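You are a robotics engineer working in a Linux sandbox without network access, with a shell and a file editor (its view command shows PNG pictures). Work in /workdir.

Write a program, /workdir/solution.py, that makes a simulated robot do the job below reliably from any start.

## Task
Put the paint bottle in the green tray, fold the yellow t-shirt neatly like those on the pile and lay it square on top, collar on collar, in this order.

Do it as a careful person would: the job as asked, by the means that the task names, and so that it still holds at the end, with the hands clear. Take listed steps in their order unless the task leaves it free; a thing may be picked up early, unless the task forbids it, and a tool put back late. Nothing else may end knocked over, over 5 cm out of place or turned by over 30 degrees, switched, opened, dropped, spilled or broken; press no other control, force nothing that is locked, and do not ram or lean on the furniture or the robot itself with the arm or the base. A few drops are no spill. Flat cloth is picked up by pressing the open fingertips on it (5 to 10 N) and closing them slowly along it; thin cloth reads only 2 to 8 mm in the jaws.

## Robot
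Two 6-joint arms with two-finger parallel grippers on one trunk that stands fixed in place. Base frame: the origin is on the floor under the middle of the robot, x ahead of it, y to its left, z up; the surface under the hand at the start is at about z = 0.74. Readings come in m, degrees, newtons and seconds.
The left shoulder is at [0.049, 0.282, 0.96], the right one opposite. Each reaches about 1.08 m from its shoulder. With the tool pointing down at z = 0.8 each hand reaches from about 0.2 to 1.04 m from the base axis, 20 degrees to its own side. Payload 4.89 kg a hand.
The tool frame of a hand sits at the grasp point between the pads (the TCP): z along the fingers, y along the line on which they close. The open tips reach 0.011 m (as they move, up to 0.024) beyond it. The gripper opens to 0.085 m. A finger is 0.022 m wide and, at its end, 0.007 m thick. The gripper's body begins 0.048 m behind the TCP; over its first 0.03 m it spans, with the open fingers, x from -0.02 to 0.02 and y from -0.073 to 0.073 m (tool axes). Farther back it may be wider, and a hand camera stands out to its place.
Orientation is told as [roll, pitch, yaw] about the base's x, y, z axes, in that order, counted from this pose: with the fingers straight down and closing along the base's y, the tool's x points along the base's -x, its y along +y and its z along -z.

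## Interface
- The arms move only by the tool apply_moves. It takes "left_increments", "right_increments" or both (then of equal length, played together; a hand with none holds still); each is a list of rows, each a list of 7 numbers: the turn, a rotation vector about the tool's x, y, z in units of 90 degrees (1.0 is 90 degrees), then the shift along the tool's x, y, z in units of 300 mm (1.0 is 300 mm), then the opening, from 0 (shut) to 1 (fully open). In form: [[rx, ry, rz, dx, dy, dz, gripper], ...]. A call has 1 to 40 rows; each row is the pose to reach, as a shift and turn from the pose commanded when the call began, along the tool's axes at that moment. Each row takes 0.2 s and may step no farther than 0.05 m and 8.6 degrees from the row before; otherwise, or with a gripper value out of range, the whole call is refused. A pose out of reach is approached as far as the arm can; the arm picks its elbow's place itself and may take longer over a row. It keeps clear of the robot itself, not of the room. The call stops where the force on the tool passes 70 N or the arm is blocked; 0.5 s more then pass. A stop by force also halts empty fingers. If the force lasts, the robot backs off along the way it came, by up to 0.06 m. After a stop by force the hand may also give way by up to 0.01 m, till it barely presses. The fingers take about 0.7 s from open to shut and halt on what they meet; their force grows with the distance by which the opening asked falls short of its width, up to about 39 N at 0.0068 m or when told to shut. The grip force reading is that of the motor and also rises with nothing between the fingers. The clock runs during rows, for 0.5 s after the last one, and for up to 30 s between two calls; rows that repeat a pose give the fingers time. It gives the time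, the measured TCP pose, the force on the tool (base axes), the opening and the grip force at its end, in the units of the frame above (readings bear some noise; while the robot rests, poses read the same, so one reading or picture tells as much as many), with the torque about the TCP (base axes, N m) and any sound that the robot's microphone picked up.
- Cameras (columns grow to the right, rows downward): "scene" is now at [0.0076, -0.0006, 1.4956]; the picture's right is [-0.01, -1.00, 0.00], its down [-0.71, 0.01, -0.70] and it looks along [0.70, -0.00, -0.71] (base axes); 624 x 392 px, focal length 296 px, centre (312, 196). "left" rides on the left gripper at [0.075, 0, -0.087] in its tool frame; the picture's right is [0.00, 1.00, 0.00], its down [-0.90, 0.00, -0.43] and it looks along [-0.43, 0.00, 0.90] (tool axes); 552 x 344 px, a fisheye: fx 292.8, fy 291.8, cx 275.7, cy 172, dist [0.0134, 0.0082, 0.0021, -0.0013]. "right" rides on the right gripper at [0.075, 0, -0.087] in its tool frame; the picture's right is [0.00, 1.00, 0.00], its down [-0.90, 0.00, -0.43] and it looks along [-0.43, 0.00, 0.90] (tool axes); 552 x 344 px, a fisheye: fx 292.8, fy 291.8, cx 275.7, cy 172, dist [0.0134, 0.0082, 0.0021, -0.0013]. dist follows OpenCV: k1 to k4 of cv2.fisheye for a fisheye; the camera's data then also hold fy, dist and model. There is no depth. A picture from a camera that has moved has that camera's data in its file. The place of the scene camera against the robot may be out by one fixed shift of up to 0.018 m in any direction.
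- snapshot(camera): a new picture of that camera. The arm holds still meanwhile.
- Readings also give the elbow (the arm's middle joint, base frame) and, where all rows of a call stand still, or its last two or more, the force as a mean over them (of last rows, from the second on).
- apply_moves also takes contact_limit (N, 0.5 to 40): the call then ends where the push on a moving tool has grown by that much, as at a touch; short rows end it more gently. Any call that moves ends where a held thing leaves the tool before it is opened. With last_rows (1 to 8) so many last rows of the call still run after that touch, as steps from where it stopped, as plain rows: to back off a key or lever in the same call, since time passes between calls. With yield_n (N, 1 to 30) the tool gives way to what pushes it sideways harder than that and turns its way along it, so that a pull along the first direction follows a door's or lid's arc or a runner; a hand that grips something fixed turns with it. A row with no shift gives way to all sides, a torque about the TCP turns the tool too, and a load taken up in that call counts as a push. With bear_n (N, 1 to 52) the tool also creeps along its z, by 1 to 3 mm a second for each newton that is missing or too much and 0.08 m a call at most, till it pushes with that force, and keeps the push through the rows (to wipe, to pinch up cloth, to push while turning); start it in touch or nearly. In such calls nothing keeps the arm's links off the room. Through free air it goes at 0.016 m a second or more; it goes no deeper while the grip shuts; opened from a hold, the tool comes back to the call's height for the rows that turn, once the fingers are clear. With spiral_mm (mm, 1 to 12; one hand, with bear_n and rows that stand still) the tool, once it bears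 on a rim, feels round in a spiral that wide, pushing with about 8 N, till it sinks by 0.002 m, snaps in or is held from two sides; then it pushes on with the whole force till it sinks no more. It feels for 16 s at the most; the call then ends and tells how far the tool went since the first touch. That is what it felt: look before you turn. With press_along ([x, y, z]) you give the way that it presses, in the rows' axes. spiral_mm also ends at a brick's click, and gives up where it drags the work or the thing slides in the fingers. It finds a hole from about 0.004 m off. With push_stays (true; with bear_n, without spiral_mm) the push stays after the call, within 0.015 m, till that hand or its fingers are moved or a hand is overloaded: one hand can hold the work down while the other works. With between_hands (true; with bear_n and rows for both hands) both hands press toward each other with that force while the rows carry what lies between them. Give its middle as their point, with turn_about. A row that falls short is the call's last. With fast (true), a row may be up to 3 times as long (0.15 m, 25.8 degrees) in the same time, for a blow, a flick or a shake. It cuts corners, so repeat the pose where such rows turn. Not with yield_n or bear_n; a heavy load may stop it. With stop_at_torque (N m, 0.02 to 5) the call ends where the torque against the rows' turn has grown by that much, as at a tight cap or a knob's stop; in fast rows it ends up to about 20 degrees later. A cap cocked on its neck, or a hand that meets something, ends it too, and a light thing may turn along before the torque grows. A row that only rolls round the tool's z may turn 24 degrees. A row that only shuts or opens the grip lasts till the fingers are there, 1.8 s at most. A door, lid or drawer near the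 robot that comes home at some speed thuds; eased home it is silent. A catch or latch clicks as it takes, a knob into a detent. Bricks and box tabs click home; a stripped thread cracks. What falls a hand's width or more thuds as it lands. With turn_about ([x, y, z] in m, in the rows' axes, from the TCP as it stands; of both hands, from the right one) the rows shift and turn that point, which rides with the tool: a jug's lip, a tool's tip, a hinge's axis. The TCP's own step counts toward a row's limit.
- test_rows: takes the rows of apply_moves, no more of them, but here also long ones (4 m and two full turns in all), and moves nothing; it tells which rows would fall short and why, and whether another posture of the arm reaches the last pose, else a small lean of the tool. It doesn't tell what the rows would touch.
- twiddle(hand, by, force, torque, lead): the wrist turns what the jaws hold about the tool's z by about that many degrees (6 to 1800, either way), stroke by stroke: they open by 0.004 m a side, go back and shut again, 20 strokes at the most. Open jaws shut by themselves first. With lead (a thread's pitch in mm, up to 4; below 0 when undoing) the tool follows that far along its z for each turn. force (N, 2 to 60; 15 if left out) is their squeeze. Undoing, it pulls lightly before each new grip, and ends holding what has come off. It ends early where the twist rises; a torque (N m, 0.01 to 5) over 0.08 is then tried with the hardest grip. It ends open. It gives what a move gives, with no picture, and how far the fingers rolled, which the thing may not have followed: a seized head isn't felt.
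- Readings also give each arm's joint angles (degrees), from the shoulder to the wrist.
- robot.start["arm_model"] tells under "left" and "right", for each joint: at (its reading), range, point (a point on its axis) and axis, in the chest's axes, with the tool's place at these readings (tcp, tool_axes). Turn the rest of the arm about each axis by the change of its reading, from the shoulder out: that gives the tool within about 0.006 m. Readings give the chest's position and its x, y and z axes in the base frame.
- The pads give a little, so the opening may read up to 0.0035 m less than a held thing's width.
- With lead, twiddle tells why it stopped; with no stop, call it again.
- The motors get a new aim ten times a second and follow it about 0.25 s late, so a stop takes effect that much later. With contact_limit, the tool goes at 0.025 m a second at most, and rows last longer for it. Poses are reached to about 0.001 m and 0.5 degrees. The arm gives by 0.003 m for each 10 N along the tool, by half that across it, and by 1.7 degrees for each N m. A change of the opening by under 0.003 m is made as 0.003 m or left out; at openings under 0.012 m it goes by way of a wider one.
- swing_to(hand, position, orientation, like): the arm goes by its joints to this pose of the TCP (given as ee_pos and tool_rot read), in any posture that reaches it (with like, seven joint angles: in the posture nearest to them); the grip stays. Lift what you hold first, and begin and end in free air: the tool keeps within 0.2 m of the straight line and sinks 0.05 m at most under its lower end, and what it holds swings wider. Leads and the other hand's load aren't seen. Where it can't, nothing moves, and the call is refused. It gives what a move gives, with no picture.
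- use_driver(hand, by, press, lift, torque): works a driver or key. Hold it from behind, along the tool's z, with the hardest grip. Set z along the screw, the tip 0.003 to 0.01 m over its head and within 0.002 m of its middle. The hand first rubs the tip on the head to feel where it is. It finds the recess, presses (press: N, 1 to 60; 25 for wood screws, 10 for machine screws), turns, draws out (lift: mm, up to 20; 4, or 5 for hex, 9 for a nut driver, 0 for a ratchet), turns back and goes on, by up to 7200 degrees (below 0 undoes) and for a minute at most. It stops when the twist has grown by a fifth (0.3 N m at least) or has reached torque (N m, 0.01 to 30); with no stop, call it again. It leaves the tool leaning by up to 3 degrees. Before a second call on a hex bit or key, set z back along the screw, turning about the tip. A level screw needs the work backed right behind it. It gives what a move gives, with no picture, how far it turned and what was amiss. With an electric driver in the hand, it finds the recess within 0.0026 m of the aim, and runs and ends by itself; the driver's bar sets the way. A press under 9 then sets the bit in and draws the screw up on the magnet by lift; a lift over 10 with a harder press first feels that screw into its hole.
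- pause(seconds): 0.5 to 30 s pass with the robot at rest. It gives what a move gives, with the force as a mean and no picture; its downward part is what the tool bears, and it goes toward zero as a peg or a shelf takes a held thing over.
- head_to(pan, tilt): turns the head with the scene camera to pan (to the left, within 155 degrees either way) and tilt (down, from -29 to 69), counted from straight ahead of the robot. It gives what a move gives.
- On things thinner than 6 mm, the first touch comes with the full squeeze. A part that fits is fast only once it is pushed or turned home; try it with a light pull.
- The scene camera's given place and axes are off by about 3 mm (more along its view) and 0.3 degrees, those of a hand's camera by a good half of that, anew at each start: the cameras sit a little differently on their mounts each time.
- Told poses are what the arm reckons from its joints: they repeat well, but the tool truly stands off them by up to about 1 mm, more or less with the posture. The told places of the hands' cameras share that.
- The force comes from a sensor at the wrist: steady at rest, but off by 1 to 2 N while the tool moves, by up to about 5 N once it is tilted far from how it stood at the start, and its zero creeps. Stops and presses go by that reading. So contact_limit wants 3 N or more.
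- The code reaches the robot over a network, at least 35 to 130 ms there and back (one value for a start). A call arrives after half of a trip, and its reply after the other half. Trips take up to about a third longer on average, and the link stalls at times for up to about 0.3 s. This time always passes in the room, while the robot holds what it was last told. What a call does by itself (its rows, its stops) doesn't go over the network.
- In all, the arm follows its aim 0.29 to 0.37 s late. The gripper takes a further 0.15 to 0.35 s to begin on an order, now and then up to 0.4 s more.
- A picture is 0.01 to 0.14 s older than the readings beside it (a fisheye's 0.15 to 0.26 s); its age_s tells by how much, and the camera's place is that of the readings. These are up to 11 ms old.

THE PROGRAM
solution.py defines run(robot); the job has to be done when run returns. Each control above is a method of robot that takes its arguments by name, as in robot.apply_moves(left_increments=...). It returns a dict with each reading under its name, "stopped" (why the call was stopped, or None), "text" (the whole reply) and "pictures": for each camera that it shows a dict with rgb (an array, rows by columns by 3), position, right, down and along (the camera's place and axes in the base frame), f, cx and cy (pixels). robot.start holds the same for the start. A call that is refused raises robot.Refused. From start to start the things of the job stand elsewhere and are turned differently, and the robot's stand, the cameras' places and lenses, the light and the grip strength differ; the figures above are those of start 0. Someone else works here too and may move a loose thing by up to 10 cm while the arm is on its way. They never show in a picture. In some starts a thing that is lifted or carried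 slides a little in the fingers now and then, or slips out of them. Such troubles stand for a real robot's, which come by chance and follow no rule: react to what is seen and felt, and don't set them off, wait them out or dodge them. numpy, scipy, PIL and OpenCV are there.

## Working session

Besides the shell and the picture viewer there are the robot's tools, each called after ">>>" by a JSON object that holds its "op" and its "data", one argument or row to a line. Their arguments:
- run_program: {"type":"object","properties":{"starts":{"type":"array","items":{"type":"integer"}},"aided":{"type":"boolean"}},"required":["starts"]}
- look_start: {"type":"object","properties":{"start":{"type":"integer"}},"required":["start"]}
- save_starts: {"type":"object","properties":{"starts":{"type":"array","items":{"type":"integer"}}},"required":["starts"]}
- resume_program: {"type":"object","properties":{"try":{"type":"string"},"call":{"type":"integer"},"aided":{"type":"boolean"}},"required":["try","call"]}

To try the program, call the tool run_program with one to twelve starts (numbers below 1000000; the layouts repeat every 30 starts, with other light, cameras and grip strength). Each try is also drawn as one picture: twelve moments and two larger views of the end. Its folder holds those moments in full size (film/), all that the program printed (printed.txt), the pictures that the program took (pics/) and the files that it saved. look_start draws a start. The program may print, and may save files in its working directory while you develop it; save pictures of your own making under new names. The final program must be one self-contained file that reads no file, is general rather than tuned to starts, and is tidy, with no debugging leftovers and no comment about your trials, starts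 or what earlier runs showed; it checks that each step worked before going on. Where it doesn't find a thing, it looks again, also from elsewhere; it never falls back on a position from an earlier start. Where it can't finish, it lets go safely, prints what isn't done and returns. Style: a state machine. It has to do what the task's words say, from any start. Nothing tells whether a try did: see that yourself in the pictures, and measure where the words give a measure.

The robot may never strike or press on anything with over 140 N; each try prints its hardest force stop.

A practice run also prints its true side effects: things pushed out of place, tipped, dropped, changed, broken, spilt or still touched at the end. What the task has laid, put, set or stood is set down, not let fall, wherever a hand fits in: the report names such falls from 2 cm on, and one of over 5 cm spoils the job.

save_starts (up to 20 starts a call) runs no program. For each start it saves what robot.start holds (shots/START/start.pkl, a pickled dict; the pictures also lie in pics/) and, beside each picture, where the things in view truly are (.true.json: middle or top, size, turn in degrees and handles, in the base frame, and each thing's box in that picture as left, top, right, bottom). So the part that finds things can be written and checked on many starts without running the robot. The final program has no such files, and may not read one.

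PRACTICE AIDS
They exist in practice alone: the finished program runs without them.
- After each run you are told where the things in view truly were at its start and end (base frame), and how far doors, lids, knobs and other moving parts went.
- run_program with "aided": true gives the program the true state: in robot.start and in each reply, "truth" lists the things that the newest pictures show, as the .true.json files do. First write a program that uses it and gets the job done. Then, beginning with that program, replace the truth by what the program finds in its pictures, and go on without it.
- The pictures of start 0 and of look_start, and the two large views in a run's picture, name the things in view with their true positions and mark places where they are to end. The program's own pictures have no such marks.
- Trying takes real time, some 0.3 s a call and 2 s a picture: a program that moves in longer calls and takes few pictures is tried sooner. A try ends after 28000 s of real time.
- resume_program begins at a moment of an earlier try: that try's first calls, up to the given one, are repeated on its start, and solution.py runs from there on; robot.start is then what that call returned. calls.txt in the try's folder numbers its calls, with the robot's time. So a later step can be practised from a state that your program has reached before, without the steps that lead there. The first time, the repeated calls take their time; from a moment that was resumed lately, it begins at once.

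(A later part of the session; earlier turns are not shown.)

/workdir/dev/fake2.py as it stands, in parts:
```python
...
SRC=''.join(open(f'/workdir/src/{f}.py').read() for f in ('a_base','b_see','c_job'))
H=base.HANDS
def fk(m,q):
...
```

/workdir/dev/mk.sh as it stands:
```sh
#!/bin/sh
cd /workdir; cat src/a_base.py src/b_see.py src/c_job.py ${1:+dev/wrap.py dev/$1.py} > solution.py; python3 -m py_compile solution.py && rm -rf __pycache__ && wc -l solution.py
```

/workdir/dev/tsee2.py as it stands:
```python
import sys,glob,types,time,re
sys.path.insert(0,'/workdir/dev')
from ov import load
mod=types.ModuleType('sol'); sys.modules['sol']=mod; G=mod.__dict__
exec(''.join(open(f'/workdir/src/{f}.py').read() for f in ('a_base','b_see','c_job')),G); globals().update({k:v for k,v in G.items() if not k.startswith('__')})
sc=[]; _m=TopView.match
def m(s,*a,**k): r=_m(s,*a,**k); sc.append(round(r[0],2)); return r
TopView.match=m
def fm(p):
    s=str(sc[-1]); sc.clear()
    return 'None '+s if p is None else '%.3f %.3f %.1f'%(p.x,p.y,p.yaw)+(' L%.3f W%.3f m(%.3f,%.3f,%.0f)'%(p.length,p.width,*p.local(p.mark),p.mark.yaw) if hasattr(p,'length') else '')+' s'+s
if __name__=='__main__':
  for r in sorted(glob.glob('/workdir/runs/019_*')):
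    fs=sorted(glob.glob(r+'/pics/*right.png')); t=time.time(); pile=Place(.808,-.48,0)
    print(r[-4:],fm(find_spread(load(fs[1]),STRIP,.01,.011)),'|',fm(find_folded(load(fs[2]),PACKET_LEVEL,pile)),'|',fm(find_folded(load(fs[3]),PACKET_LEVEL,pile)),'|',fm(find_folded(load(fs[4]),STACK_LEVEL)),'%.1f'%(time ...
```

```bash
cd /workdir; sed -n 60,110p dev/fake2.py
```

```text
        s.t+=0.5
        if bad: s.msgs.append(f'  {s.n} {w} {bad}')
        for h in H: s.cur[h+'_ee_pos']=s.p[h].round(4).tolist(); s.cur[h+'_tool_rot']=base.to_rpy(s.R[h]).round(2).tolist(); s.cur[h+'_joint angles']=s.q[h].tolist()
        return s.cur
def go(n,lying=None):
    G={'__name__':'sol'}; import types; mod=types.ModuleType('sol'); sys.modules['sol']=mod; G=mod.__dict__; exec(compile(SRC,'sol','exec'),G)
    L=layout(n); f=Fake(n); Place,Folded,Bottle=G['Place'],G['Folded'],G['Bottle']
    s=L['shirt']; x0=s['own_corners'][0][0]; yc=s['centre'][1]
    P=L['pile'][0] if L['pile'] else dict(centre=[x0+0.2,yc-0.4],yaw=-90)
    psi=G['wrap'](P['yaw']+90); f.obst['pile']=(np.array(P['centre'][:2]),psi); f.obst['bottle']=np.array(L['bottle'][0]['centre'][:2])
    T=L['tray'][0] if L['tray'] else dict(centre=[x0+0.1,yc+0.25],yaw=0)
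    fold=lambda p: Folded(p.x,p.y,p.yaw,0.175,0.163,p)
    init=G['Job'].__init__; info=[]
    def new(j,robot):
        init(j,robot)
        def bottle(p):
            b=j.seen.get('paint bottle'); c=(b.x,b.y) if b else L['bottle'][0]['centre'][:2]; f.obst['bottle']=np.array(c); return Bottle(*c,0,True)
        F={'paint bottle':bottle,'tray':lambda p,least=0:Place(*T['centre'][:2],0),'flat t-shirt':lambda p:Place(x0+.178,yc,0),'strip':lambda p:j.seen['strip'],
           'packet':lambda p:fold(j.seen['packet']),'pile':lambda p:fold(Place(*P['centre'][:2],psi)),'stack':lambda p:fold(j.seen['stack'])}
        j.finders={k:(F[k],v[1]) for k,v in j.finders.items()}; G['find_bottle']=bottle; G['find_tray']=F['tray']
    G['Job'].__init__=new
    def spy(name,fmt):
        o=G[name]
        def w(*a,**k):
            r=o(*a,**k)
            if r and 'berths' not in [x.name for x in traceback.extract_stack()]: info.append(fmt(r,*a))
            return r
        G[name]=w
    ln=lambda p:'%.0f'%np.linalg.norm(p.lean)
    spy('bottle_carrier',lambda r,*a:f'B {r[0][0]}{r[1]}'); spy('side_paths',lambda r,*a:'shift %.3f lean %s'%(r[1].y-yc+.015,ln(r[0]['right'][0])))
    spy('berths',lambda r,*a:str(r)); spy('slide_path',lambda r,*a:f'slide{a[1:]} {ln(r[0])}'); spy('draw_path',lambda r,*a:'draw '+ln(r[0]))
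    tape=Place(x0+.564,-.546,0); o=G['slide_path']
    def sp(places,*a,**k):
        r=o(places,*a,**k)
        if r and len(places)>1:
            for A,B in zip(places,places[1:]):
                d=min(np.hypot(*np.maximum(0,np.abs(Place(A.x+t*(B.x-A.x),A.y+t*(B.y-A.y),A.yaw+t*(B.yaw-A.yaw)).local(tape))-[.08,.08]))-.05 for t in np.linspace(0,1,20))
                if d<0.015: info.append('TAPE %.3f'%d)
        return r
    G['slide_path']=sp
    out=io.StringIO()
    with contextlib.redirect_stdout(out): G['run'](f)
    return '\n'.join([f'{n} t={f.t:.0f} calls={f.n} '+' | '.join(dict.fromkeys(info))+' | '+out.getvalue().strip()]+f.msgs)
if __name__=='__main__':
    from multiprocessing import Pool
    with Pool(4) as p:
        for r in p.imap(go,map(int,sys.argv[1:])): print(r)
```

```bash
cd /workdir; sed -i "s|^H=base.HANDS|import os; SRC+='\\\\n'+os.environ.get('V','')\nH=base.HANDS|" dev/fake2.py; sed -n 7,10p dev/fake2.py; V="DRAW_LEAN=65" python3 dev/fake2.py 13 27 23 7 2>&1 | tail -12; dev/mk.sh v23
```

```text
SRC=''.join(open(f'/workdir/src/{f}.py').read() for f in ('a_base','b_see','c_job'))
import os; SRC+='\n'+os.environ.get('V','')
H=base.HANDS
def fk(m,q):
13 t=203 calls=52 B r25 | shift -0.008 lean 16 | (0.21, 0.21) | slide() 30 | slide() 34 | draw 16 | Done.
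27 t=187 calls=53 B r25 | shift -0.012 lean 8 | (0.195, 0.21) | slide() 38 | TAPE -0.003 | draw 18 | Done.
23 t=205 calls=53 B r25 | shift -0.000 lean 10 | (0.195, 0.225) | slide() 36 | draw 12 | Done.
7 t=202 calls=51 B r25 | shift -0.000 lean 8 | (0.225, 0.225) | slide() 26 | draw 8 | Done.
926 solution.py
```

>>> {"op": "run_program", "data": {
  "starts": [2533,2653,2593,2637,2577,2697,2566,2686,2633,2603,2650,2527],
  "aided": true
}}

```text
start 2533: the program ran to its end; ended at 299 s after 114 calls; force stops 0; side effects: none; picture: runs/023_start2533/film.png
truly, at the start (base frame, m): paint bottle middle [0.74, -0.209, 0.79], turned -101.0 degrees; green tray inside top [0.746, 0.192, 0.744], turned -105.0 degrees; yellow t-shirt middle [0.849, -0.025, 0.742], its own corners (two of the hem, then the upper outer ends) [[0.667, 0.109, 0.742], [0.666, -0.16, 0.745], [0.936, -0.235, 0.743], [0.937, 0.184, 0.743]], the middle of its top edge [1.01, -0.025, 0.742], 100% lying open; folded yellow t-shirt middle [0.89, -0.357, 0.77], turned -71.0 degrees; folded yellow t-shirt middle [0.886, -0.35, 0.75], turned -74.0 degrees; green tray middle [0.746, 0.192, 0.75], turned -105.0 degrees
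truly, at the end (base frame, m): paint bottle middle [0.746, 0.195, 0.794], turned -74.0 degrees; green tray inside top [0.746, 0.192, 0.744], turned -105.0 degrees; yellow t-shirt middle [0.875, -0.352, 0.791], its own corners (two of the hem, then the upper outer ends) [[0.94, -0.288, 0.789], [0.962, -0.371, 0.79], [0.89, -0.303, 0.794], [0.92, -0.361, 0.785]], the middle of its top edge [0.955, -0.313, 0.786], 28% lying open; paint pot strip middle [0.81, 0.7, 0.748], turned -12.0 degrees; folded yellow t-shirt middle [0.892, -0.358, 0.77], turned -71.0 degrees; green tray middle [0.746, 0.192, 0.75], turned -105.0 degrees; folded yellow t-shirt middle [0.892, -0.347, 0.75], turned -74.0 degrees
Not done: lay the t-shirt on the pile

start 2653: the program ran to its end; ended at 300 s after 114 calls; force stops 0; side effects: none; picture: runs/023_start2653/film.png
truly, at the start (base frame, m): paint bottle middle [0.74, -0.209, 0.79], turned -101.0 degrees; green tray inside top [0.746, 0.192, 0.744], turned -105.0 degrees; yellow t-shirt middle [0.849, -0.025, 0.742], its own corners (two of the hem, then the upper outer ends) [[0.667, 0.109, 0.742], [0.666, -0.16, 0.745], [0.936, -0.235, 0.743], [0.937, 0.184, 0.743]], the middle of its top edge [1.01, -0.025, 0.742], 100% lying open; folded yellow t-shirt middle [0.89, -0.357, 0.77], turned -71.0 degrees; green tray middle [0.746, 0.192, 0.75], turned -105.0 degrees; folded yellow t-shirt middle [0.886, -0.35, 0.75], turned -74.0 degrees
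truly, at the end (base frame, m): paint bottle middle [0.745, 0.194, 0.794], turned -74.0 degrees; green tray inside top [0.746, 0.192, 0.744], turned -105.0 degrees; yellow t-shirt middle [0.876, -0.368, 0.793], its own corners (two of the hem, then the upper outer ends) [[0.955, -0.312, 0.787], [0.953, -0.379, 0.791], [0.901, -0.324, 0.794], [0.917, -0.39, 0.79]], the middle of its top edge [0.958, -0.351, 0.788], 28% lying open; paint pot strip middle [0.81, 0.7, 0.748], turned -12.0 degrees; folded yellow t-shirt middle [0.894, -0.358, 0.77], turned -69.0 degrees; folded yellow t-shirt middle [0.889, -0.349, 0.75], turned -74.0 degrees; green tray middle [0.746, 0.192, 0.75], turned -105.0 degrees
Not done: lay the t-shirt on the pile

start 2593: the program ran to its end; ended at 298 s after 114 calls; force stops 0; side effects: none; picture: runs/023_start2593/film.png
truly, at the start (base frame, m): paint bottle middle [0.74, -0.209, 0.79], turned -101.0 degrees; green tray inside top [0.746, 0.192, 0.744], turned -105.0 degrees; yellow t-shirt middle [0.849, -0.025, 0.742], its own corners (two of the hem, then the upper outer ends) [[0.667, 0.109, 0.742], [0.666, -0.16, 0.745], [0.936, -0.235, 0.743], [0.937, 0.184, 0.743]], the middle of its top edge [1.01, -0.025, 0.742], 100% lying open; green tray middle [0.746, 0.192, 0.75], turned -105.0 degrees
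truly, at the end (base frame, m): paint bottle middle [0.745, 0.194, 0.794], turned -74.0 degrees; green tray inside top [0.746, 0.192, 0.744], turned -105.0 degrees; yellow t-shirt middle [0.879, -0.363, 0.793], its own corners (two of the hem, then the upper outer ends) [[0.949, -0.305, 0.791], [0.964, -0.38, 0.791], [0.907, -0.323, 0.8], [0.919, -0.365, 0.789]], the middle of its top edge [0.959, -0.336, 0.788], 28% lying open; paint pot strip middle [0.81, 0.7, 0.748], turned -12.0 degrees; folded yellow t-shirt middle [0.883, -0.36, 0.77], turned -72.0 degrees; folded yellow t-shirt middle [0.885, -0.35, 0.75], turned -74.0 degrees; green tray middle [0.746, 0.192, 0.75], turned -105.0 degrees
Not done: lay the t-shirt on the pile

start 2637: the program ran to its end; ended at 279 s after 115 calls; force stops 0; side effects: none; picture: runs/023_start2637/film.png
truly, at the start (base frame, m): paint bottle middle [0.784, -0.308, 0.79], turned -72.0 degrees; green tray inside top [0.744, 0.088, 0.744], turned -75.0 degrees; yellow t-shirt middle [0.848, -0.125, 0.742], its own corners (two of the hem, then the upper outer ends) [[0.666, 0.009, 0.742], [0.666, -0.26, 0.745], [0.936, -0.335, 0.743], [0.936, 0.084, 0.743]], the middle of its top edge [1.009, -0.125, 0.742], 100% lying open; green tray middle [0.744, 0.088, 0.75], turned -75.0 degrees
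truly, at the end (base frame, m): paint bottle middle [0.741, 0.093, 0.794], turned -42.0 degrees; green tray inside top [0.744, 0.088, 0.744], turned -75.0 degrees; yellow t-shirt middle [0.885, -0.493, 0.791], its own corners (two of the hem, then the upper outer ends) [[0.97, -0.463, 0.789], [0.951, -0.539, 0.789], [0.933, -0.469, 0.792], [0.916, -0.513, 0.785]], the middle of its top edge [0.971, -0.517, 0.782], 30% lying open; paint pot strip middle [0.81, 0.6, 0.748], turned -12.0 degrees; folded yellow t-shirt middle [0.855, -0.486, 0.75], turned -96.0 degrees; folded yellow t-shirt middle [0.878, -0.489, 0.77], turned -96.0 degrees
Not done: lay the t-shirt on the pile

start 2577: the program ran to its end; ended at 270 s after 115 calls; force stops 0; side effects: none; picture: runs/023_start2577/film.png
truly, at the start (base frame, m): paint bottle middle [0.784, -0.308, 0.79], turned -72.0 degrees; green tray inside top [0.744, 0.088, 0.744], turned -75.0 degrees; yellow t-shirt middle [0.848, -0.125, 0.742], its own corners (two of the hem, then the upper outer ends) [[0.666, 0.009, 0.742], [0.666, -0.26, 0.745], [0.936, -0.335, 0.743], [0.936, 0.084, 0.743]], the middle of its top edge [1.009, -0.125, 0.742], 100% lying open; folded yellow t-shirt middle [0.894, -0.488, 0.77], turned -94.0 degrees; folded yellow t-shirt middle [0.891, -0.489, 0.75], turned -97.0 degrees; green tray middle [0.744, 0.088, 0.75], turned -75.0 degrees
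truly, at the end (base frame, m): paint bottle middle [0.742, 0.092, 0.794], turned -42.0 degrees; green tray inside top [0.744, 0.088, 0.744], turned -75.0 degrees; yellow t-shirt middle [0.889, -0.484, 0.792], its own corners (two of the hem, then the upper outer ends) [[0.973, -0.442, 0.79], [0.958, -0.536, 0.79], [0.934, -0.457, 0.793], [0.921, -0.513, 0.786]], the middle of its top edge [0.977, -0.483, 0.783], 28% lying open; paint pot strip middle [0.81, 0.6, 0.748], turned -12.0 degrees; folded yellow t-shirt middle [0.895, -0.49, 0.77], turned -93.0 degrees; folded yellow t-shirt middle [0.897, -0.49, 0.75], turned -97.0 degrees
Not done: lay the t-shirt on the pile

start 2697: the program ran to its end; ended at 279 s after 115 calls; force stops 0; side effects: none; picture: runs/023_start2697/film.png
truly, at the start (base frame, m): paint bottle middle [0.785, -0.308, 0.79], turned -72.0 degrees; green tray inside top [0.744, 0.088, 0.744], turned -75.0 degrees; yellow t-shirt middle [0.849, -0.125, 0.742], its own corners (two of the hem, then the upper outer ends) [[0.666, 0.01, 0.742], [0.667, -0.259, 0.745], [0.936, -0.334, 0.743], [0.936, 0.084, 0.743]], the middle of its top edge [1.01, -0.125, 0.742], 100% lying open; folded yellow t-shirt middle [0.894, -0.488, 0.77], turned -94.0 degrees; green tray middle [0.744, 0.088, 0.75], turned -75.0 degrees; folded yellow t-shirt middle [0.891, -0.489, 0.75], turned -97.0 degrees
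truly, at the end (base frame, m): paint bottle middle [0.744, 0.088, 0.794], turned -40.0 degrees; green tray inside top [0.744, 0.088, 0.744], turned -75.0 degrees; yellow t-shirt middle [0.885, -0.489, 0.792], its own corners (two of the hem, then the upper outer ends) [[0.976, -0.469, 0.789], [0.951, -0.54, 0.791], [0.927, -0.475, 0.793], [0.914, -0.534, 0.79]], the middle of its top edge [0.973, -0.49, 0.789], 28% lying open; paint pot strip middle [0.81, 0.6, 0.748], turned -12.0 degrees; folded yellow t-shirt middle [0.857, -0.487, 0.75], turned -95.0 degrees; folded yellow t-shirt middle [0.888, -0.486, 0.77], turned -95.0 degrees
Not done: lay the t-shirt on the pile

start 2566: the program ran to its end; ended at 312 s after 120 calls; force stops 0; side effects: none; picture: runs/023_start2566/film.png
truly, at the start (base frame, m): paint bottle middle [0.693, -0.184, 0.79], turned -54.0 degrees; green tray inside top [0.878, 0.316, 0.744], turned -89.0 degrees; yellow t-shirt middle [0.849, 0.025, 0.742], its own corners (two of the hem, then the upper outer ends) [[0.667, 0.159, 0.742], [0.666, -0.11, 0.745], [0.936, -0.185, 0.743], [0.937, 0.234, 0.743]], the middle of its top edge [1.01, 0.025, 0.742], 100% lying open; green tray middle [0.878, 0.316, 0.75], turned -89.0 degrees; folded yellow t-shirt middle [0.865, -0.351, 0.77], turned -82.0 degrees; folded yellow t-shirt middle [0.863, -0.344, 0.75], turned -85.0 degrees
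truly, at the end (base frame, m): paint bottle middle [0.879, 0.316, 0.794], turned -17.0 degrees; green tray inside top [0.878, 0.316, 0.744], turned -89.0 degrees; yellow t-shirt middle [0.856, -0.354, 0.792], its own corners (two of the hem, then the upper outer ends) [[0.931, -0.297, 0.788], [0.928, -0.401, 0.789], [0.883, -0.307, 0.795], [0.9, -0.374, 0.787]], the middle of its top edge [0.945, -0.349, 0.781], 29% lying open; folded yellow t-shirt middle [0.858, -0.354, 0.77], turned -81.0 degrees; folded yellow t-shirt middle [0.861, -0.345, 0.75], turned -85.0 degrees; long wall middle [0.683, -0.83, 0.762], turned 90.0 degrees; paint pot strip middle [0.81, 0.75, 0.748], turned -12.0 degrees; long wall middle [0.735, -0.83, 0.762], turned -90.0 degrees
Not done: lay the t-shirt on the pile

start 2686: the program ran to its end; ended at 137 s after 63 calls; force stops 0; side effects: paint bottle was let fall 3 cm into its place; picture: runs/023_start2686/film.png
truly, at the start (base frame, m): paint bottle middle [0.693, -0.184, 0.79], turned -54.0 degrees; green tray inside top [0.878, 0.316, 0.744], turned -89.0 degrees; yellow t-shirt middle [0.849, 0.025, 0.742], its own corners (two of the hem, then the upper outer ends) [[0.667, 0.159, 0.742], [0.666, -0.11, 0.745], [0.936, -0.185, 0.743], [0.937, 0.234, 0.743]], the middle of its top edge [1.01, 0.025, 0.742], 100% lying open; green tray middle [0.878, 0.316, 0.75], turned -89.0 degrees; folded yellow t-shirt middle [0.865, -0.351, 0.77], turned -82.0 degrees; folded yellow t-shirt middle [0.863, -0.344, 0.75], turned -85.0 degrees
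truly, at the end (base frame, m): paint bottle middle [0.895, 0.444, 0.759], turned -42.0 degrees; green tray inside top [0.97, 0.575, 0.744], turned -109.0 degrees; yellow t-shirt middle [0.951, 0.422, 0.752], its own corners (two of the hem, then the upper outer ends) [[0.84, 0.516, 0.742], [0.913, 0.499, 0.755], [0.818, 0.32, 0.743], [1.068, 0.469, 0.741]], the middle of its top edge [0.973, 0.276, 0.742], 47% lying open; folded yellow t-shirt middle [0.865, -0.351, 0.77], turned -82.0 degrees; folded yellow t-shirt middle [0.863, -0.344, 0.75], turned -85.0 degrees; long wall middle [0.683, -0.83, 0.762], turned 90.0 degrees; paint pot strip middle [0.81, 0.75, 0.748], turned -12.0 degrees; long wall middle [0.735, -0.83, 0.762], turned -90.0 degrees
Giving up: no tray was found
Not done: put the paint bottle in the tray; fold the t-shirt; lay the t-shirt on the pile

start 2633: the program ran to its end; ended at 304 s after 115 calls; force stops 0; side effects: none; picture: runs/023_start2633/film.png
truly, at the start (base frame, m): paint bottle middle [0.678, -0.244, 0.79], turned -80.0 degrees; green tray inside top [0.749, 0.186, 0.744], turned -59.0 degrees; yellow t-shirt middle [0.849, -0.075, 0.742], its own corners (two of the hem, then the upper outer ends) [[0.666, 0.059, 0.742], [0.666, -0.21, 0.745], [0.936, -0.285, 0.743], [0.937, 0.134, 0.743]], the middle of its top edge [1.01, -0.075, 0.742], 100% lying open; green tray middle [0.749, 0.186, 0.75], turned -59.0 degrees; folded yellow t-shirt middle [0.862, -0.437, 0.77], turned -105.0 degrees; folded yellow t-shirt middle [0.859, -0.441, 0.75], turned -108.0 degrees; paint pot strip middle [0.81, 0.65, 0.748], turned -12.0 degrees
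truly, at the end (base frame, m): paint bottle middle [0.746, 0.187, 0.794], turned -50.0 degrees; green tray inside top [0.749, 0.186, 0.744], turned -59.0 degrees; yellow t-shirt middle [0.85, -0.435, 0.792], its own corners (two of the hem, then the upper outer ends) [[0.95, -0.426, 0.789], [0.903, -0.505, 0.791], [0.893, -0.409, 0.794], [0.854, -0.496, 0.79]], the middle of its top edge [0.934, -0.464, 0.787], 28% lying open; paint pot strip middle [0.81, 0.65, 0.748], turned -12.0 degrees; folded yellow t-shirt middle [0.862, -0.437, 0.77], turned -105.0 degrees; folded yellow t-shirt middle [0.859, -0.441, 0.75], turned -108.0 degrees
Not done: lay the t-shirt on the pile

start 2603: the program ran to its end; ended at 295 s after 115 calls; force stops 0; side effects: none; picture: runs/023_start2603/film.png
truly, at the start (base frame, m): paint bottle middle [0.678, -0.244, 0.79], turned -80.0 degrees; green tray inside top [0.749, 0.186, 0.744], turned -59.0 degrees; yellow t-shirt middle [0.849, -0.075, 0.742], its own corners (two of the hem, then the upper outer ends) [[0.666, 0.059, 0.742], [0.666, -0.21, 0.745], [0.936, -0.285, 0.743], [0.937, 0.134, 0.743]], the middle of its top edge [1.01, -0.075, 0.742], 100% lying open; green tray middle [0.749, 0.186, 0.75], turned -59.0 degrees; folded yellow t-shirt middle [0.862, -0.437, 0.77], turned -105.0 degrees; folded yellow t-shirt middle [0.859, -0.441, 0.75], turned -108.0 degrees
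truly, at the end (base frame, m): paint bottle middle [0.746, 0.188, 0.794], turned -51.0 degrees; green tray inside top [0.749, 0.186, 0.744], turned -59.0 degrees; yellow t-shirt middle [0.864, -0.433, 0.794], its own corners (two of the hem, then the upper outer ends) [[0.95, -0.407, 0.789], [0.91, -0.508, 0.794], [0.907, -0.439, 0.791], [0.898, -0.463, 0.795]], the middle of its top edge [0.943, -0.476, 0.783], 29% lying open; paint pot strip middle [0.81, 0.65, 0.748], turned -12.0 degrees; folded yellow t-shirt middle [0.863, -0.437, 0.77], turned -105.0 degrees; folded yellow t-shirt middle [0.86, -0.442, 0.75], turned -108.0 degrees; green tray middle [0.749, 0.186, 0.75], turned -59.0 degrees
Not done: lay the t-shirt on the pile

start 2650: the program ran to its end; ended at 299 s after 115 calls; force stops 0; side effects: none; picture: runs/023_start2650/film.png
truly, at the start (base frame, m): paint bottle middle [0.688, -0.32, 0.79], turned -109.0 degrees; green tray inside top [0.739, 0.147, 0.744], turned -95.0 degrees; yellow t-shirt middle [0.848, -0.125, 0.742], its own corners (two of the hem, then the upper outer ends) [[0.666, 0.009, 0.742], [0.666, -0.26, 0.745], [0.936, -0.335, 0.743], [0.936, 0.084, 0.743]], the middle of its top edge [1.009, -0.125, 0.742], 100% lying open; green tray middle [0.739, 0.147, 0.75], turned -95.0 degrees; paint pot strip middle [0.81, 0.6, 0.748], turned -12.0 degrees
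truly, at the end (base frame, m): paint bottle middle [0.737, 0.147, 0.794], turned -72.0 degrees; green tray inside top [0.739, 0.147, 0.744], turned -95.0 degrees; yellow t-shirt middle [0.847, -0.507, 0.791], its own corners (two of the hem, then the upper outer ends) [[0.932, -0.523, 0.789], [0.91, -0.588, 0.792], [0.888, -0.462, 0.797], [0.854, -0.566, 0.79]], the middle of its top edge [0.932, -0.528, 0.791], 27% lying open; paint pot strip middle [0.81, 0.6, 0.748], turned -12.0 degrees; folded yellow t-shirt middle [0.857, -0.515, 0.77], turned -113.0 degrees; folded yellow t-shirt middle [0.854, -0.515, 0.75], turned -116.0 degrees
Not done: lay the t-shirt on the pile

start 2527: the program ran to its end; ended at 298 s after 116 calls; force stops 0; side effects: none; picture: runs/023_start2527/film.png
truly, at the start (base frame, m): paint bottle middle [0.629, -0.188, 0.79], turned -81.0 degrees; green tray inside top [0.684, 0.273, 0.744], turned -89.0 degrees; yellow t-shirt middle [0.799, 0.025, 0.742], its own corners (two of the hem, then the upper outer ends) [[0.617, 0.16, 0.742], [0.616, -0.11, 0.745], [0.886, -0.185, 0.743], [0.887, 0.234, 0.743]], the middle of its top edge [0.96, 0.025, 0.742], 100% lying open; folded yellow t-shirt middle [0.725, -0.348, 0.77], turned -84.0 degrees; folded yellow t-shirt middle [0.723, -0.343, 0.75], turned -87.0 degrees; green tray middle [0.684, 0.273, 0.75], turned -89.0 degrees
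truly, at the end (base frame, m): paint bottle middle [0.683, 0.273, 0.794], turned -51.0 degrees; green tray inside top [0.684, 0.273, 0.744], turned -89.0 degrees; yellow t-shirt middle [0.722, -0.348, 0.792], its own corners (two of the hem, then the upper outer ends) [[0.795, -0.301, 0.792], [0.799, -0.395, 0.79], [0.775, -0.348, 0.787], [0.76, -0.355, 0.789]], the middle of its top edge [0.808, -0.321, 0.783], 31% lying open; folded yellow t-shirt middle [0.726, -0.348, 0.77], turned -84.0 degrees; folded yellow t-shirt middle [0.724, -0.343, 0.75], turned -87.0 degrees; green tray middle [0.684, 0.273, 0.75], turned -89.0 degrees; paint pot strip middle [0.76, 0.75, 0.748], turned -12.0 degrees; long wall middle [0.633, -0.83, 0.762], turned 90.0 degrees; long wall middle [0.685, -0.83, 0.762], turned -90.0 degrees
Not done: lay the t-shirt on the pile
```

```bash
cd /workdir; cut -c1-260 runs/023_start2686/log.txt; python3 dev/rep.py 023 -a
```

```text
variant 65 0.064
SEE 27.7 (41 s) 1 tray x=0.8811 y=0.3188 yaw=1.93 TRUE [{'centre': [0.878, 0.316, 0.75], 'yaw': -89.0, 'tilt': 0, 'size': [0.11, 0.15, 0.02]}] 
SEE 36.8 (53 s) 2 paint bottle x=0.6953 y=-0.1823 yaw=0.0 upright=1.0 TRUE [{'centre': [0.693, -0.184, 0.79], 'yaw': -54.0, 'tilt': 0, 'size': [0.038, 0.038, 0.1]}] 
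  mv 51.2 move_bottle>grip_bottle None | l [0.696, -0.1826, 0.8053] [0.0, 25.1, 130.1] F[-0.3, 0.6, 1.7] g0.0853 
  mv 53.8 move_bottle>grip_bottle>carry None | l [0.6958, -0.1825, 0.805] [0.0, 25.1, 130.1] F[-0.5, 0.5, 1.6] g0.0375 
  mv 54.8 move_bottle>carry None | l [0.6955, -0.1826, 0.8292] [0.0, 25.0, 130.1] F[-0.4, 0.6, 0.1] g0.0372 
  mv 58.5 move_bottle>carry_over_tray>carry None | l [0.8331, 0.1877, 0.8449] [0.2, 25.0, 157.8] F[-1.0, 0.7, -0.3] g0.0367 
  mv 62.0 move_bottle>carry_over_tray>carry None | l [0.8808, 0.3199, 0.8456] [-0.3, 25.1, 167.4] F[-0.3, -0.4, -0.4] g0.0367 
  mv 65.1 move_bottle>carry_over_tray>carry None | l [0.9103, 0.4086, 0.8446] [0.1, 25.3, 173.2] F[-0.3, -0.1, -0.4] g0.0367 
  mv 68.2 move_bottle>carry_over_tray>carry None | l [0.9408, 0.4948, 0.8444] [-0.1, 25.0, 178.7] F[-0.1, -0.3, 0.1] g0.0367 
  mv 71.3 move_bottle>set_down>carry stopped in row 5 (left hand): the force on the tool changed by as much as was asked; the commanded pose now lies on the row's line, as far along as the tool got | l [0.9409, 0.4947, 0.8385] [-0.1, 25.0, 178.7] F[-0.6, -0.1,
  mv 73.9 move_bottle>set_down None | l [0.8944, 0.4964, 0.9378] [0.2, 24.8, 178.9] F[-0.3, -0.3, 0.0] g0.0755 
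  mv 131.3 let_go None | l [0.7502, 0.4987, 1.0062] [0.1, 14.7, -178.7] F[-0.1, -0.3, -0.3] g0.0853 | r [0.5506, -0.4991, 1.0009] [0.3, 0.0, -60.5] F[1.0, -0.7, -0.2] g0.0853 
  mv 132.2 let_go None | l [0.7502, 0.4987, 1.0062] [0.1, 14.7, -178.7] F[-0.1, -0.2, -0.4] g0.0853 | r [0.5506, -0.4991, 1.0009] [0.3, 0.0, -60.5] F[0.9, -0.4, -0.1] g0.0853 
END real 374.4470319747925
2527 L7 30 0.071| pk0 (180,186) mk(-22,11) n4 berth(224,4,0) (185,185) mk(-22,13) | st(7,2,4) (192,189) mk(-22,12,1) T c(1,0) neck(89,20) z0.815 | st(7,2,4) (190,188) mk(-22,11,1) T c(1,0) neck(89,20) z0.813 | st(8,2,4) (192,188) mk(-21,12,2) T c(1,0) neck(89,20) z0.813 pile(1,0,0)(1,0,0)
2533 L13 30 0.071| pk0 (180,170) mk(-22,5) n4 berth(210,6,2) (183,162) mk(-18,6) | st(-3,8,3) (188,172) mk(-31,15,3) T c(-11,9) neck(78,22) z0.812 | st(-2,7,3) (187,171) mk(-30,14,4) T c(-11,9) neck(78,22) z0.81 | st(-2,7,4) (186,171) mk(-31,14,3) T c(-11,9) neck(77,22) z0.808 pile(2,-2,0)(7,1,0)
2566 L16 50 0.071| pk0 (179,170) mk(-18,2) n4 berth(209,2,2) (185,166) mk(-17,3) | st(-3,-1,-3) (192,178) mk(-24,-1,-4) T c(-9,-1) neck(81,-8) z0.811 | st(-2,-1,-3) (191,178) mk(-24,-1,-3) T c(-9,-1) neck(81,-8) z0.811 | st(-1,-2,-2) (190,178) mk(-24,-3,-2) T c(-8,-2) neck(81,-8) z0.811 pile(-7,-2,1)(-2,-1,0)
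2577 L27 50 0.071| pk0 (179,171) mk(-20,4) n4 berth(210,3,3) (185,166) mk(-20,5) | st(2,4,2) (191,174) mk(-26,7,4) T c(-3,3) neck(85,10) z0.815 | st(2,4,2) (189,174) mk(-26,7,4) T c(-3,3) neck(85,10) z0.814 | st(3,2,3) (190,174) mk(-26,6,5) T c(-2,2) neck(85,11) z0.812 pile(1,-2,1)(6,0,0)
2593 L13 65 0.071| pk0 (177,168) mk(-22,6) n4 berth(209,6,-1) (184,162) mk(-22,4) | st(-7,0,-2) (192,174) mk(-35,3,-4) T c(-10,0) neck(75,1) z0.816 | st(-6,-1,-2) (190,174) mk(-35,3,-3) T c(-10,0) neck(75,1) z0.816 | st(-4,-3,-2) (188,176) mk(-34,1,-1) T c(-10,-1) neck(75,0) z0.814 pile(-8,-1,-1)(-1,0,0)
2603 L23 65 0.071| pk0 (183,180) mk(-23,-2) n4 berth(224,5,-1) (185,183) mk(-19,-1) | st(4,5,0) (191,178) mk(-21,-2,-4) T c(3,3) neck(93,-16) z0.818 | st(5,5,0) (189,179) mk(-21,-2,-5) T c(3,3) neck(92,-16) z0.818 | st(5,4,0) (188,181) mk(-23,-6,-6) T c(3,2) neck(91,-18) z0.817 pile(1,0,0)(1,-1,0)
2633 L23 30 0.064| pk0 (173,163) mk(-22,3) n4 berth(222,2,0) (178,156) mk(-19,3) | st(-2,0,-3) (186,167) mk(-28,4,-4) T c(-10,-1) neck(79,-5) z0.815 | st(-2,-1,-3) (186,167) mk(-29,4,-4) T c(-10,-1) neck(78,-5) z0.813 | st(-2,-1,-3) (186,167) mk(-29,3,-5) T c(-10,-1) neck(78,-5) z0.81 pile(0,0,0)(0,0,0)
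2637 L27 30 0.064| pk0 (178,165) mk(-21,-1) n4 berth(205,3,-3) (183,162) mk(-18,-1) | st(-10,-6,-8) (209,176) mk(-21,-6,-8) T c(-7,-7) neck(82,-24) z0.809 | st(-11,-6,-8) (210,176) mk(-22,-6,-7) T c(-7,-7) neck(82,-24) z0.808 | st(-11,-5,-8) (210,176) mk(-23,-6,-7) T c(-7,-7) neck(81,-23) z0.808 pile(-16,-3,-2)(-36,0,1)
2650 L10 50 0.064| pk0 (172,164) mk(-24,5) n4 berth(223,2,1) (177,158) mk(-22,3) | st(-3,4,3) (187,170) mk(-33,7,6) T c(-13,5) neck(74,21) z0.811 | st(-2,3,3) (187,169) mk(-33,7,5) T c(-13,5) neck(74,21) z0.81 | st(-2,4,3) (185,170) mk(-33,8,5) T c(-13,5) neck(74,21) z0.81 pile(0,0,0)(0,0,0)
2653 L13 50 0.064| pk0 (175,161) mk(-24,3) n4 berth(207,4,2) (180,158) mk(-22,4) | st(-7,-5,-6) (191,173) mk(-37,2,-8) T c(-15,-2) neck(70,-12) z0.816 | st(-6,-6,-6) (188,174) mk(-36,2,-8) T c(-15,-2) neck(69,-12) z0.814 | st(-6,-7,-4) (188,176) mk(-37,-4,-7) T c(-16,-5) neck(67,-15) z0.811 pile(3,-2,2)(3,0,0)
2686 L16 65 0.064| ...
2697 L27 65 0.064| pk0 (177,170) mk(-21,7) n4 berth(206,4,-2) (184,165) mk(-19,6) | st(-8,0,1) (206,166) mk(-27,8,-2) T c(-7,-1) neck(80,6) z0.819 | st(-9,0,1) (207,166) mk(-28,8,-2) T c(-7,-1) neck(80,6) z0.82 | st(-9,-2,1) (207,169) mk(-27,6,-1) T c(-7,-2) neck(80,5) z0.819 pile(-6,1,-1)(-34,-1,2)
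```

View /workdir/runs/023_start2686/film.png

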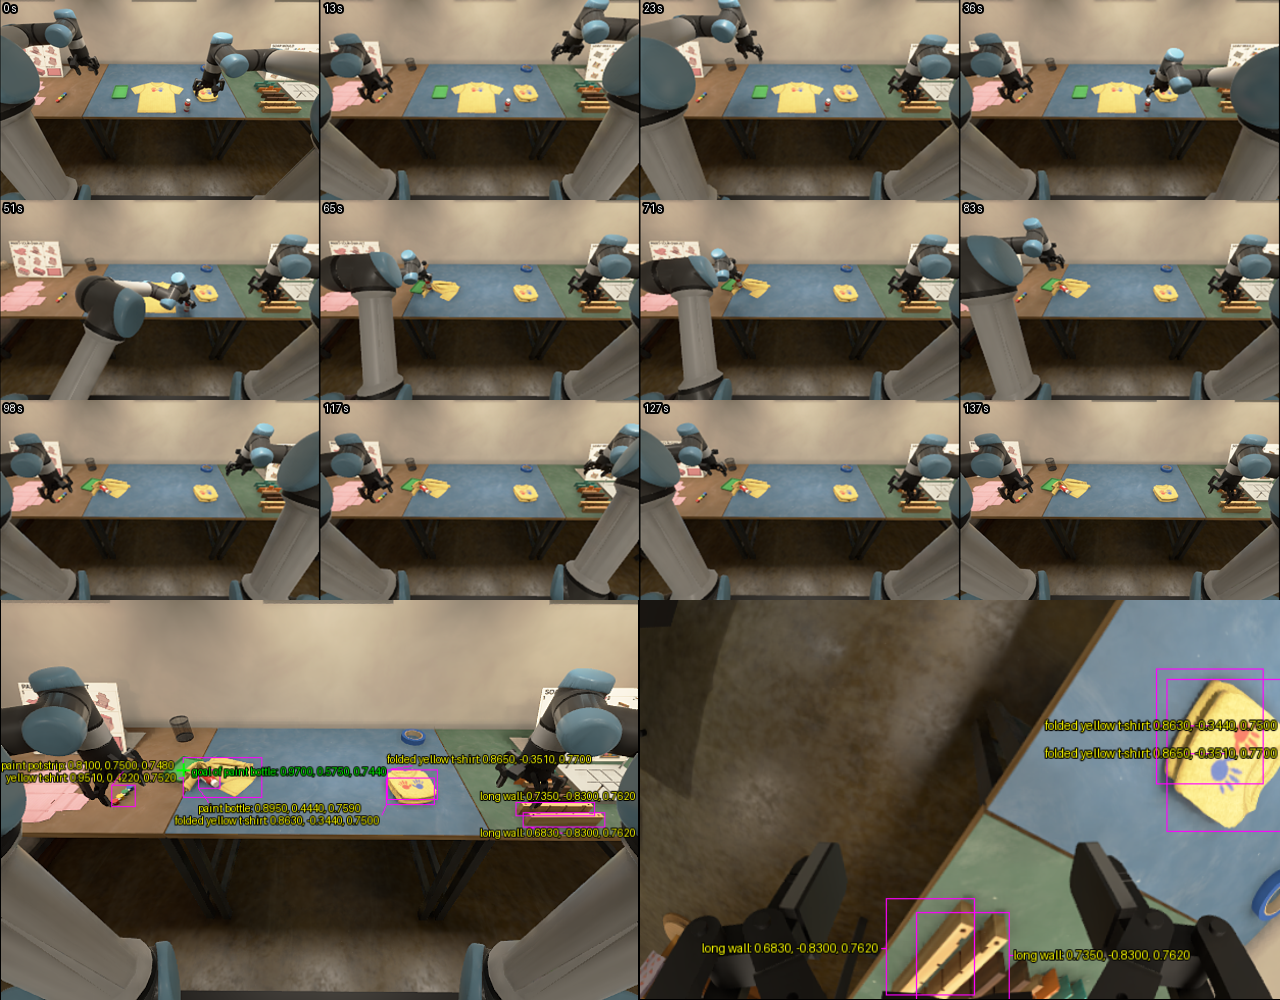

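```bash
cd /workdir; ls runs/023_start2686/pics | grep png | tr '\n' ' '; cut -c1-150 runs/023_start2686/calls.txt | sed -n 12,40p; ls runs/023_start2566/pics | grep png | head -14 | tr '\n' ' '
```

```text
000_left.png 000_right.png 000_scene.png 004_right.png 008_right.png 012_left.png 015_left.png 020_right.png 024_left.png 032_left.png 035_left.png 039_left.png 042_left.png 049_left.png 052_left.png 056_left.png 060_right.png 064_right.png 068_left.png 072_right.png 077_left.png 12 27.8 s snapshot
13 35.7 s apply_moves
14 36.8 s pause
15 36.9 s snapshot
16 44.7 s apply_moves
17 45.8 s pause
18 45.9 s snapshot
19 51.2 s apply_moves
20 53.8 s apply_moves
21 54.8 s apply_moves
22 58.5 s apply_moves
23 59.6 s pause
24 59.7 s snapshot
25 62.0 s apply_moves
26 63.1 s pause
27 63.2 s snapshot
28 65.1 s apply_moves
29 66.2 s pause
30 66.2 s snapshot
31 68.2 s apply_moves
32 69.2 s pause
33 69.3 s snapshot
34 71.3 s apply_moves
35 73.9 s apply_moves
36 75.6 s apply_moves
37 76.7 s pause
38 76.8 s snapshot
39 79.1 s apply_moves
40 80.2 s pause
000_left.png 000_right.png 000_scene.png 004_right.png 008_right.png 012_left.png 015_left.png 020_right.png 024_left.png 032_left.png 035_left.png 042_left.png 045_left.png 049_right.png 
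```

```bash
cd /workdir; python3 - <<'E'
from PIL import Image
import numpy as np
a=[f'runs/023_start2686/pics/{n}.png' for n in ('024_left','032_left','035_left')]+[f'runs/023_start2566/pics/{n}.png' for n in ('024_left','032_left','035_left')]
I=[np.array(Image.open(p).convert('RGB')) for p in a]
Image.fromarray(np.vstack([np.hstack(I[:3]),np.hstack(I[3:])])).save('pics/o.png')
E
grep -c . runs/023_start2686/calls.txt; cut -c1-200 runs/023_start2566/log.txt | sed -n 2,12p
```

```text
63
SEE 27.6 (39 s) 1 tray x=0.8779 y=0.3144 yaw=1.6888 TRUE [{'centre': [0.878, 0.316, 0.75], 'yaw': -89.0, 'tilt': 0, 'size': [0.11, 0.15, 0.02]}] 
SEE 36.7 (51 s) 2 paint bottle x=0.6922 y=-0.184 yaw=0.0 upright=1.0 TRUE [{'centre': [0.693, -0.184, 0.79], 'yaw': -54.0, 'tilt': 0, 'size': [0.038, 0.038, 0.1]}] 
  mv 50.9 move_bottle>grip_bottle None | l [0.693, -0.1838, 0.8046] [-0.1, 24.9, 130.2] F[-0.5, -1.4, -0.3] g0.0851 
  mv 53.4 move_bottle>grip_bottle>carry None | l [0.6929, -0.1839, 0.8046] [-0.1, 24.9, 130.2] F[-0.8, -1.7, 0.0] g0.0376 
  mv 54.3 move_bottle>carry None | l [0.6924, -0.1836, 0.8293] [-0.1, 24.9, 130.2] F[-1.0, -1.7, -1.4] g0.0376 
  mv 58.1 move_bottle>carry_over_tray>carry None | l [0.8281, 0.1843, 0.8442] [-0.1, 25.1, 157.6] F[-0.9, -1.9, -2.4] g0.0376 
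  mv 61.4 move_bottle>carry_over_tray>carry None | l [0.8773, 0.3162, 0.8443] [0.2, 24.7, 167.2] F[-1.0, -1.9, -0.9] g0.0376 
  mv 66.4 move_bottle>set_down>carry stopped in row 14 (left hand): the force on the tool changed by as much as was asked; the commanded pose now lies on the row's line, as far along as the tool got |
  mv 69.2 move_bottle>set_down None | l [0.8321, 0.3271, 0.9081] [0.0, 25.4, 167.1] F[-0.7, -2.5, -1.7] g0.0756 
SEE 72.0 (112 s) 3 tray x=0.8788 y=0.3132 yaw=1.736 TRUE [{'centre': [0.878, 0.316, 0.75], 'yaw': -89.0, 'tilt': 0, 'size': [0.11, 0.15, 0.02]}] 
SEE 75.1 (117 s) 4 paint bottle x=0.8781 y=0.3137 yaw=0.0 upright=1.0 TRUE [{'centre': [0.879, 0.316, 0.794], 'yaw': -17.0, 'tilt': 0, 'size': [0.038, 0.038, 0.1]}] 
```

View /workdir/pics/o.png

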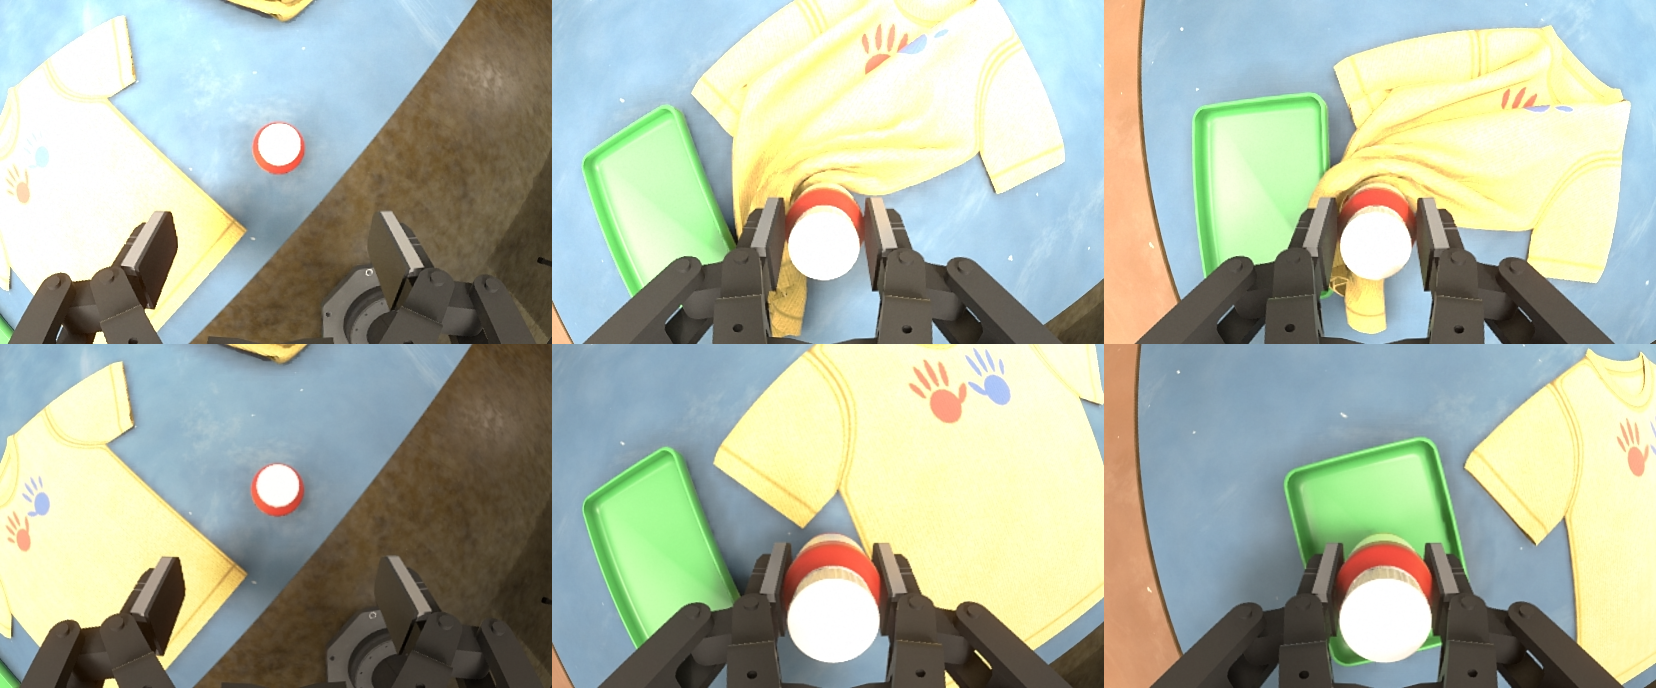

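```bash
cd /workdir
python3 dev/sheet2.py 023 packet:0 stack:0 stack:-1
```

```text
(no output)
```

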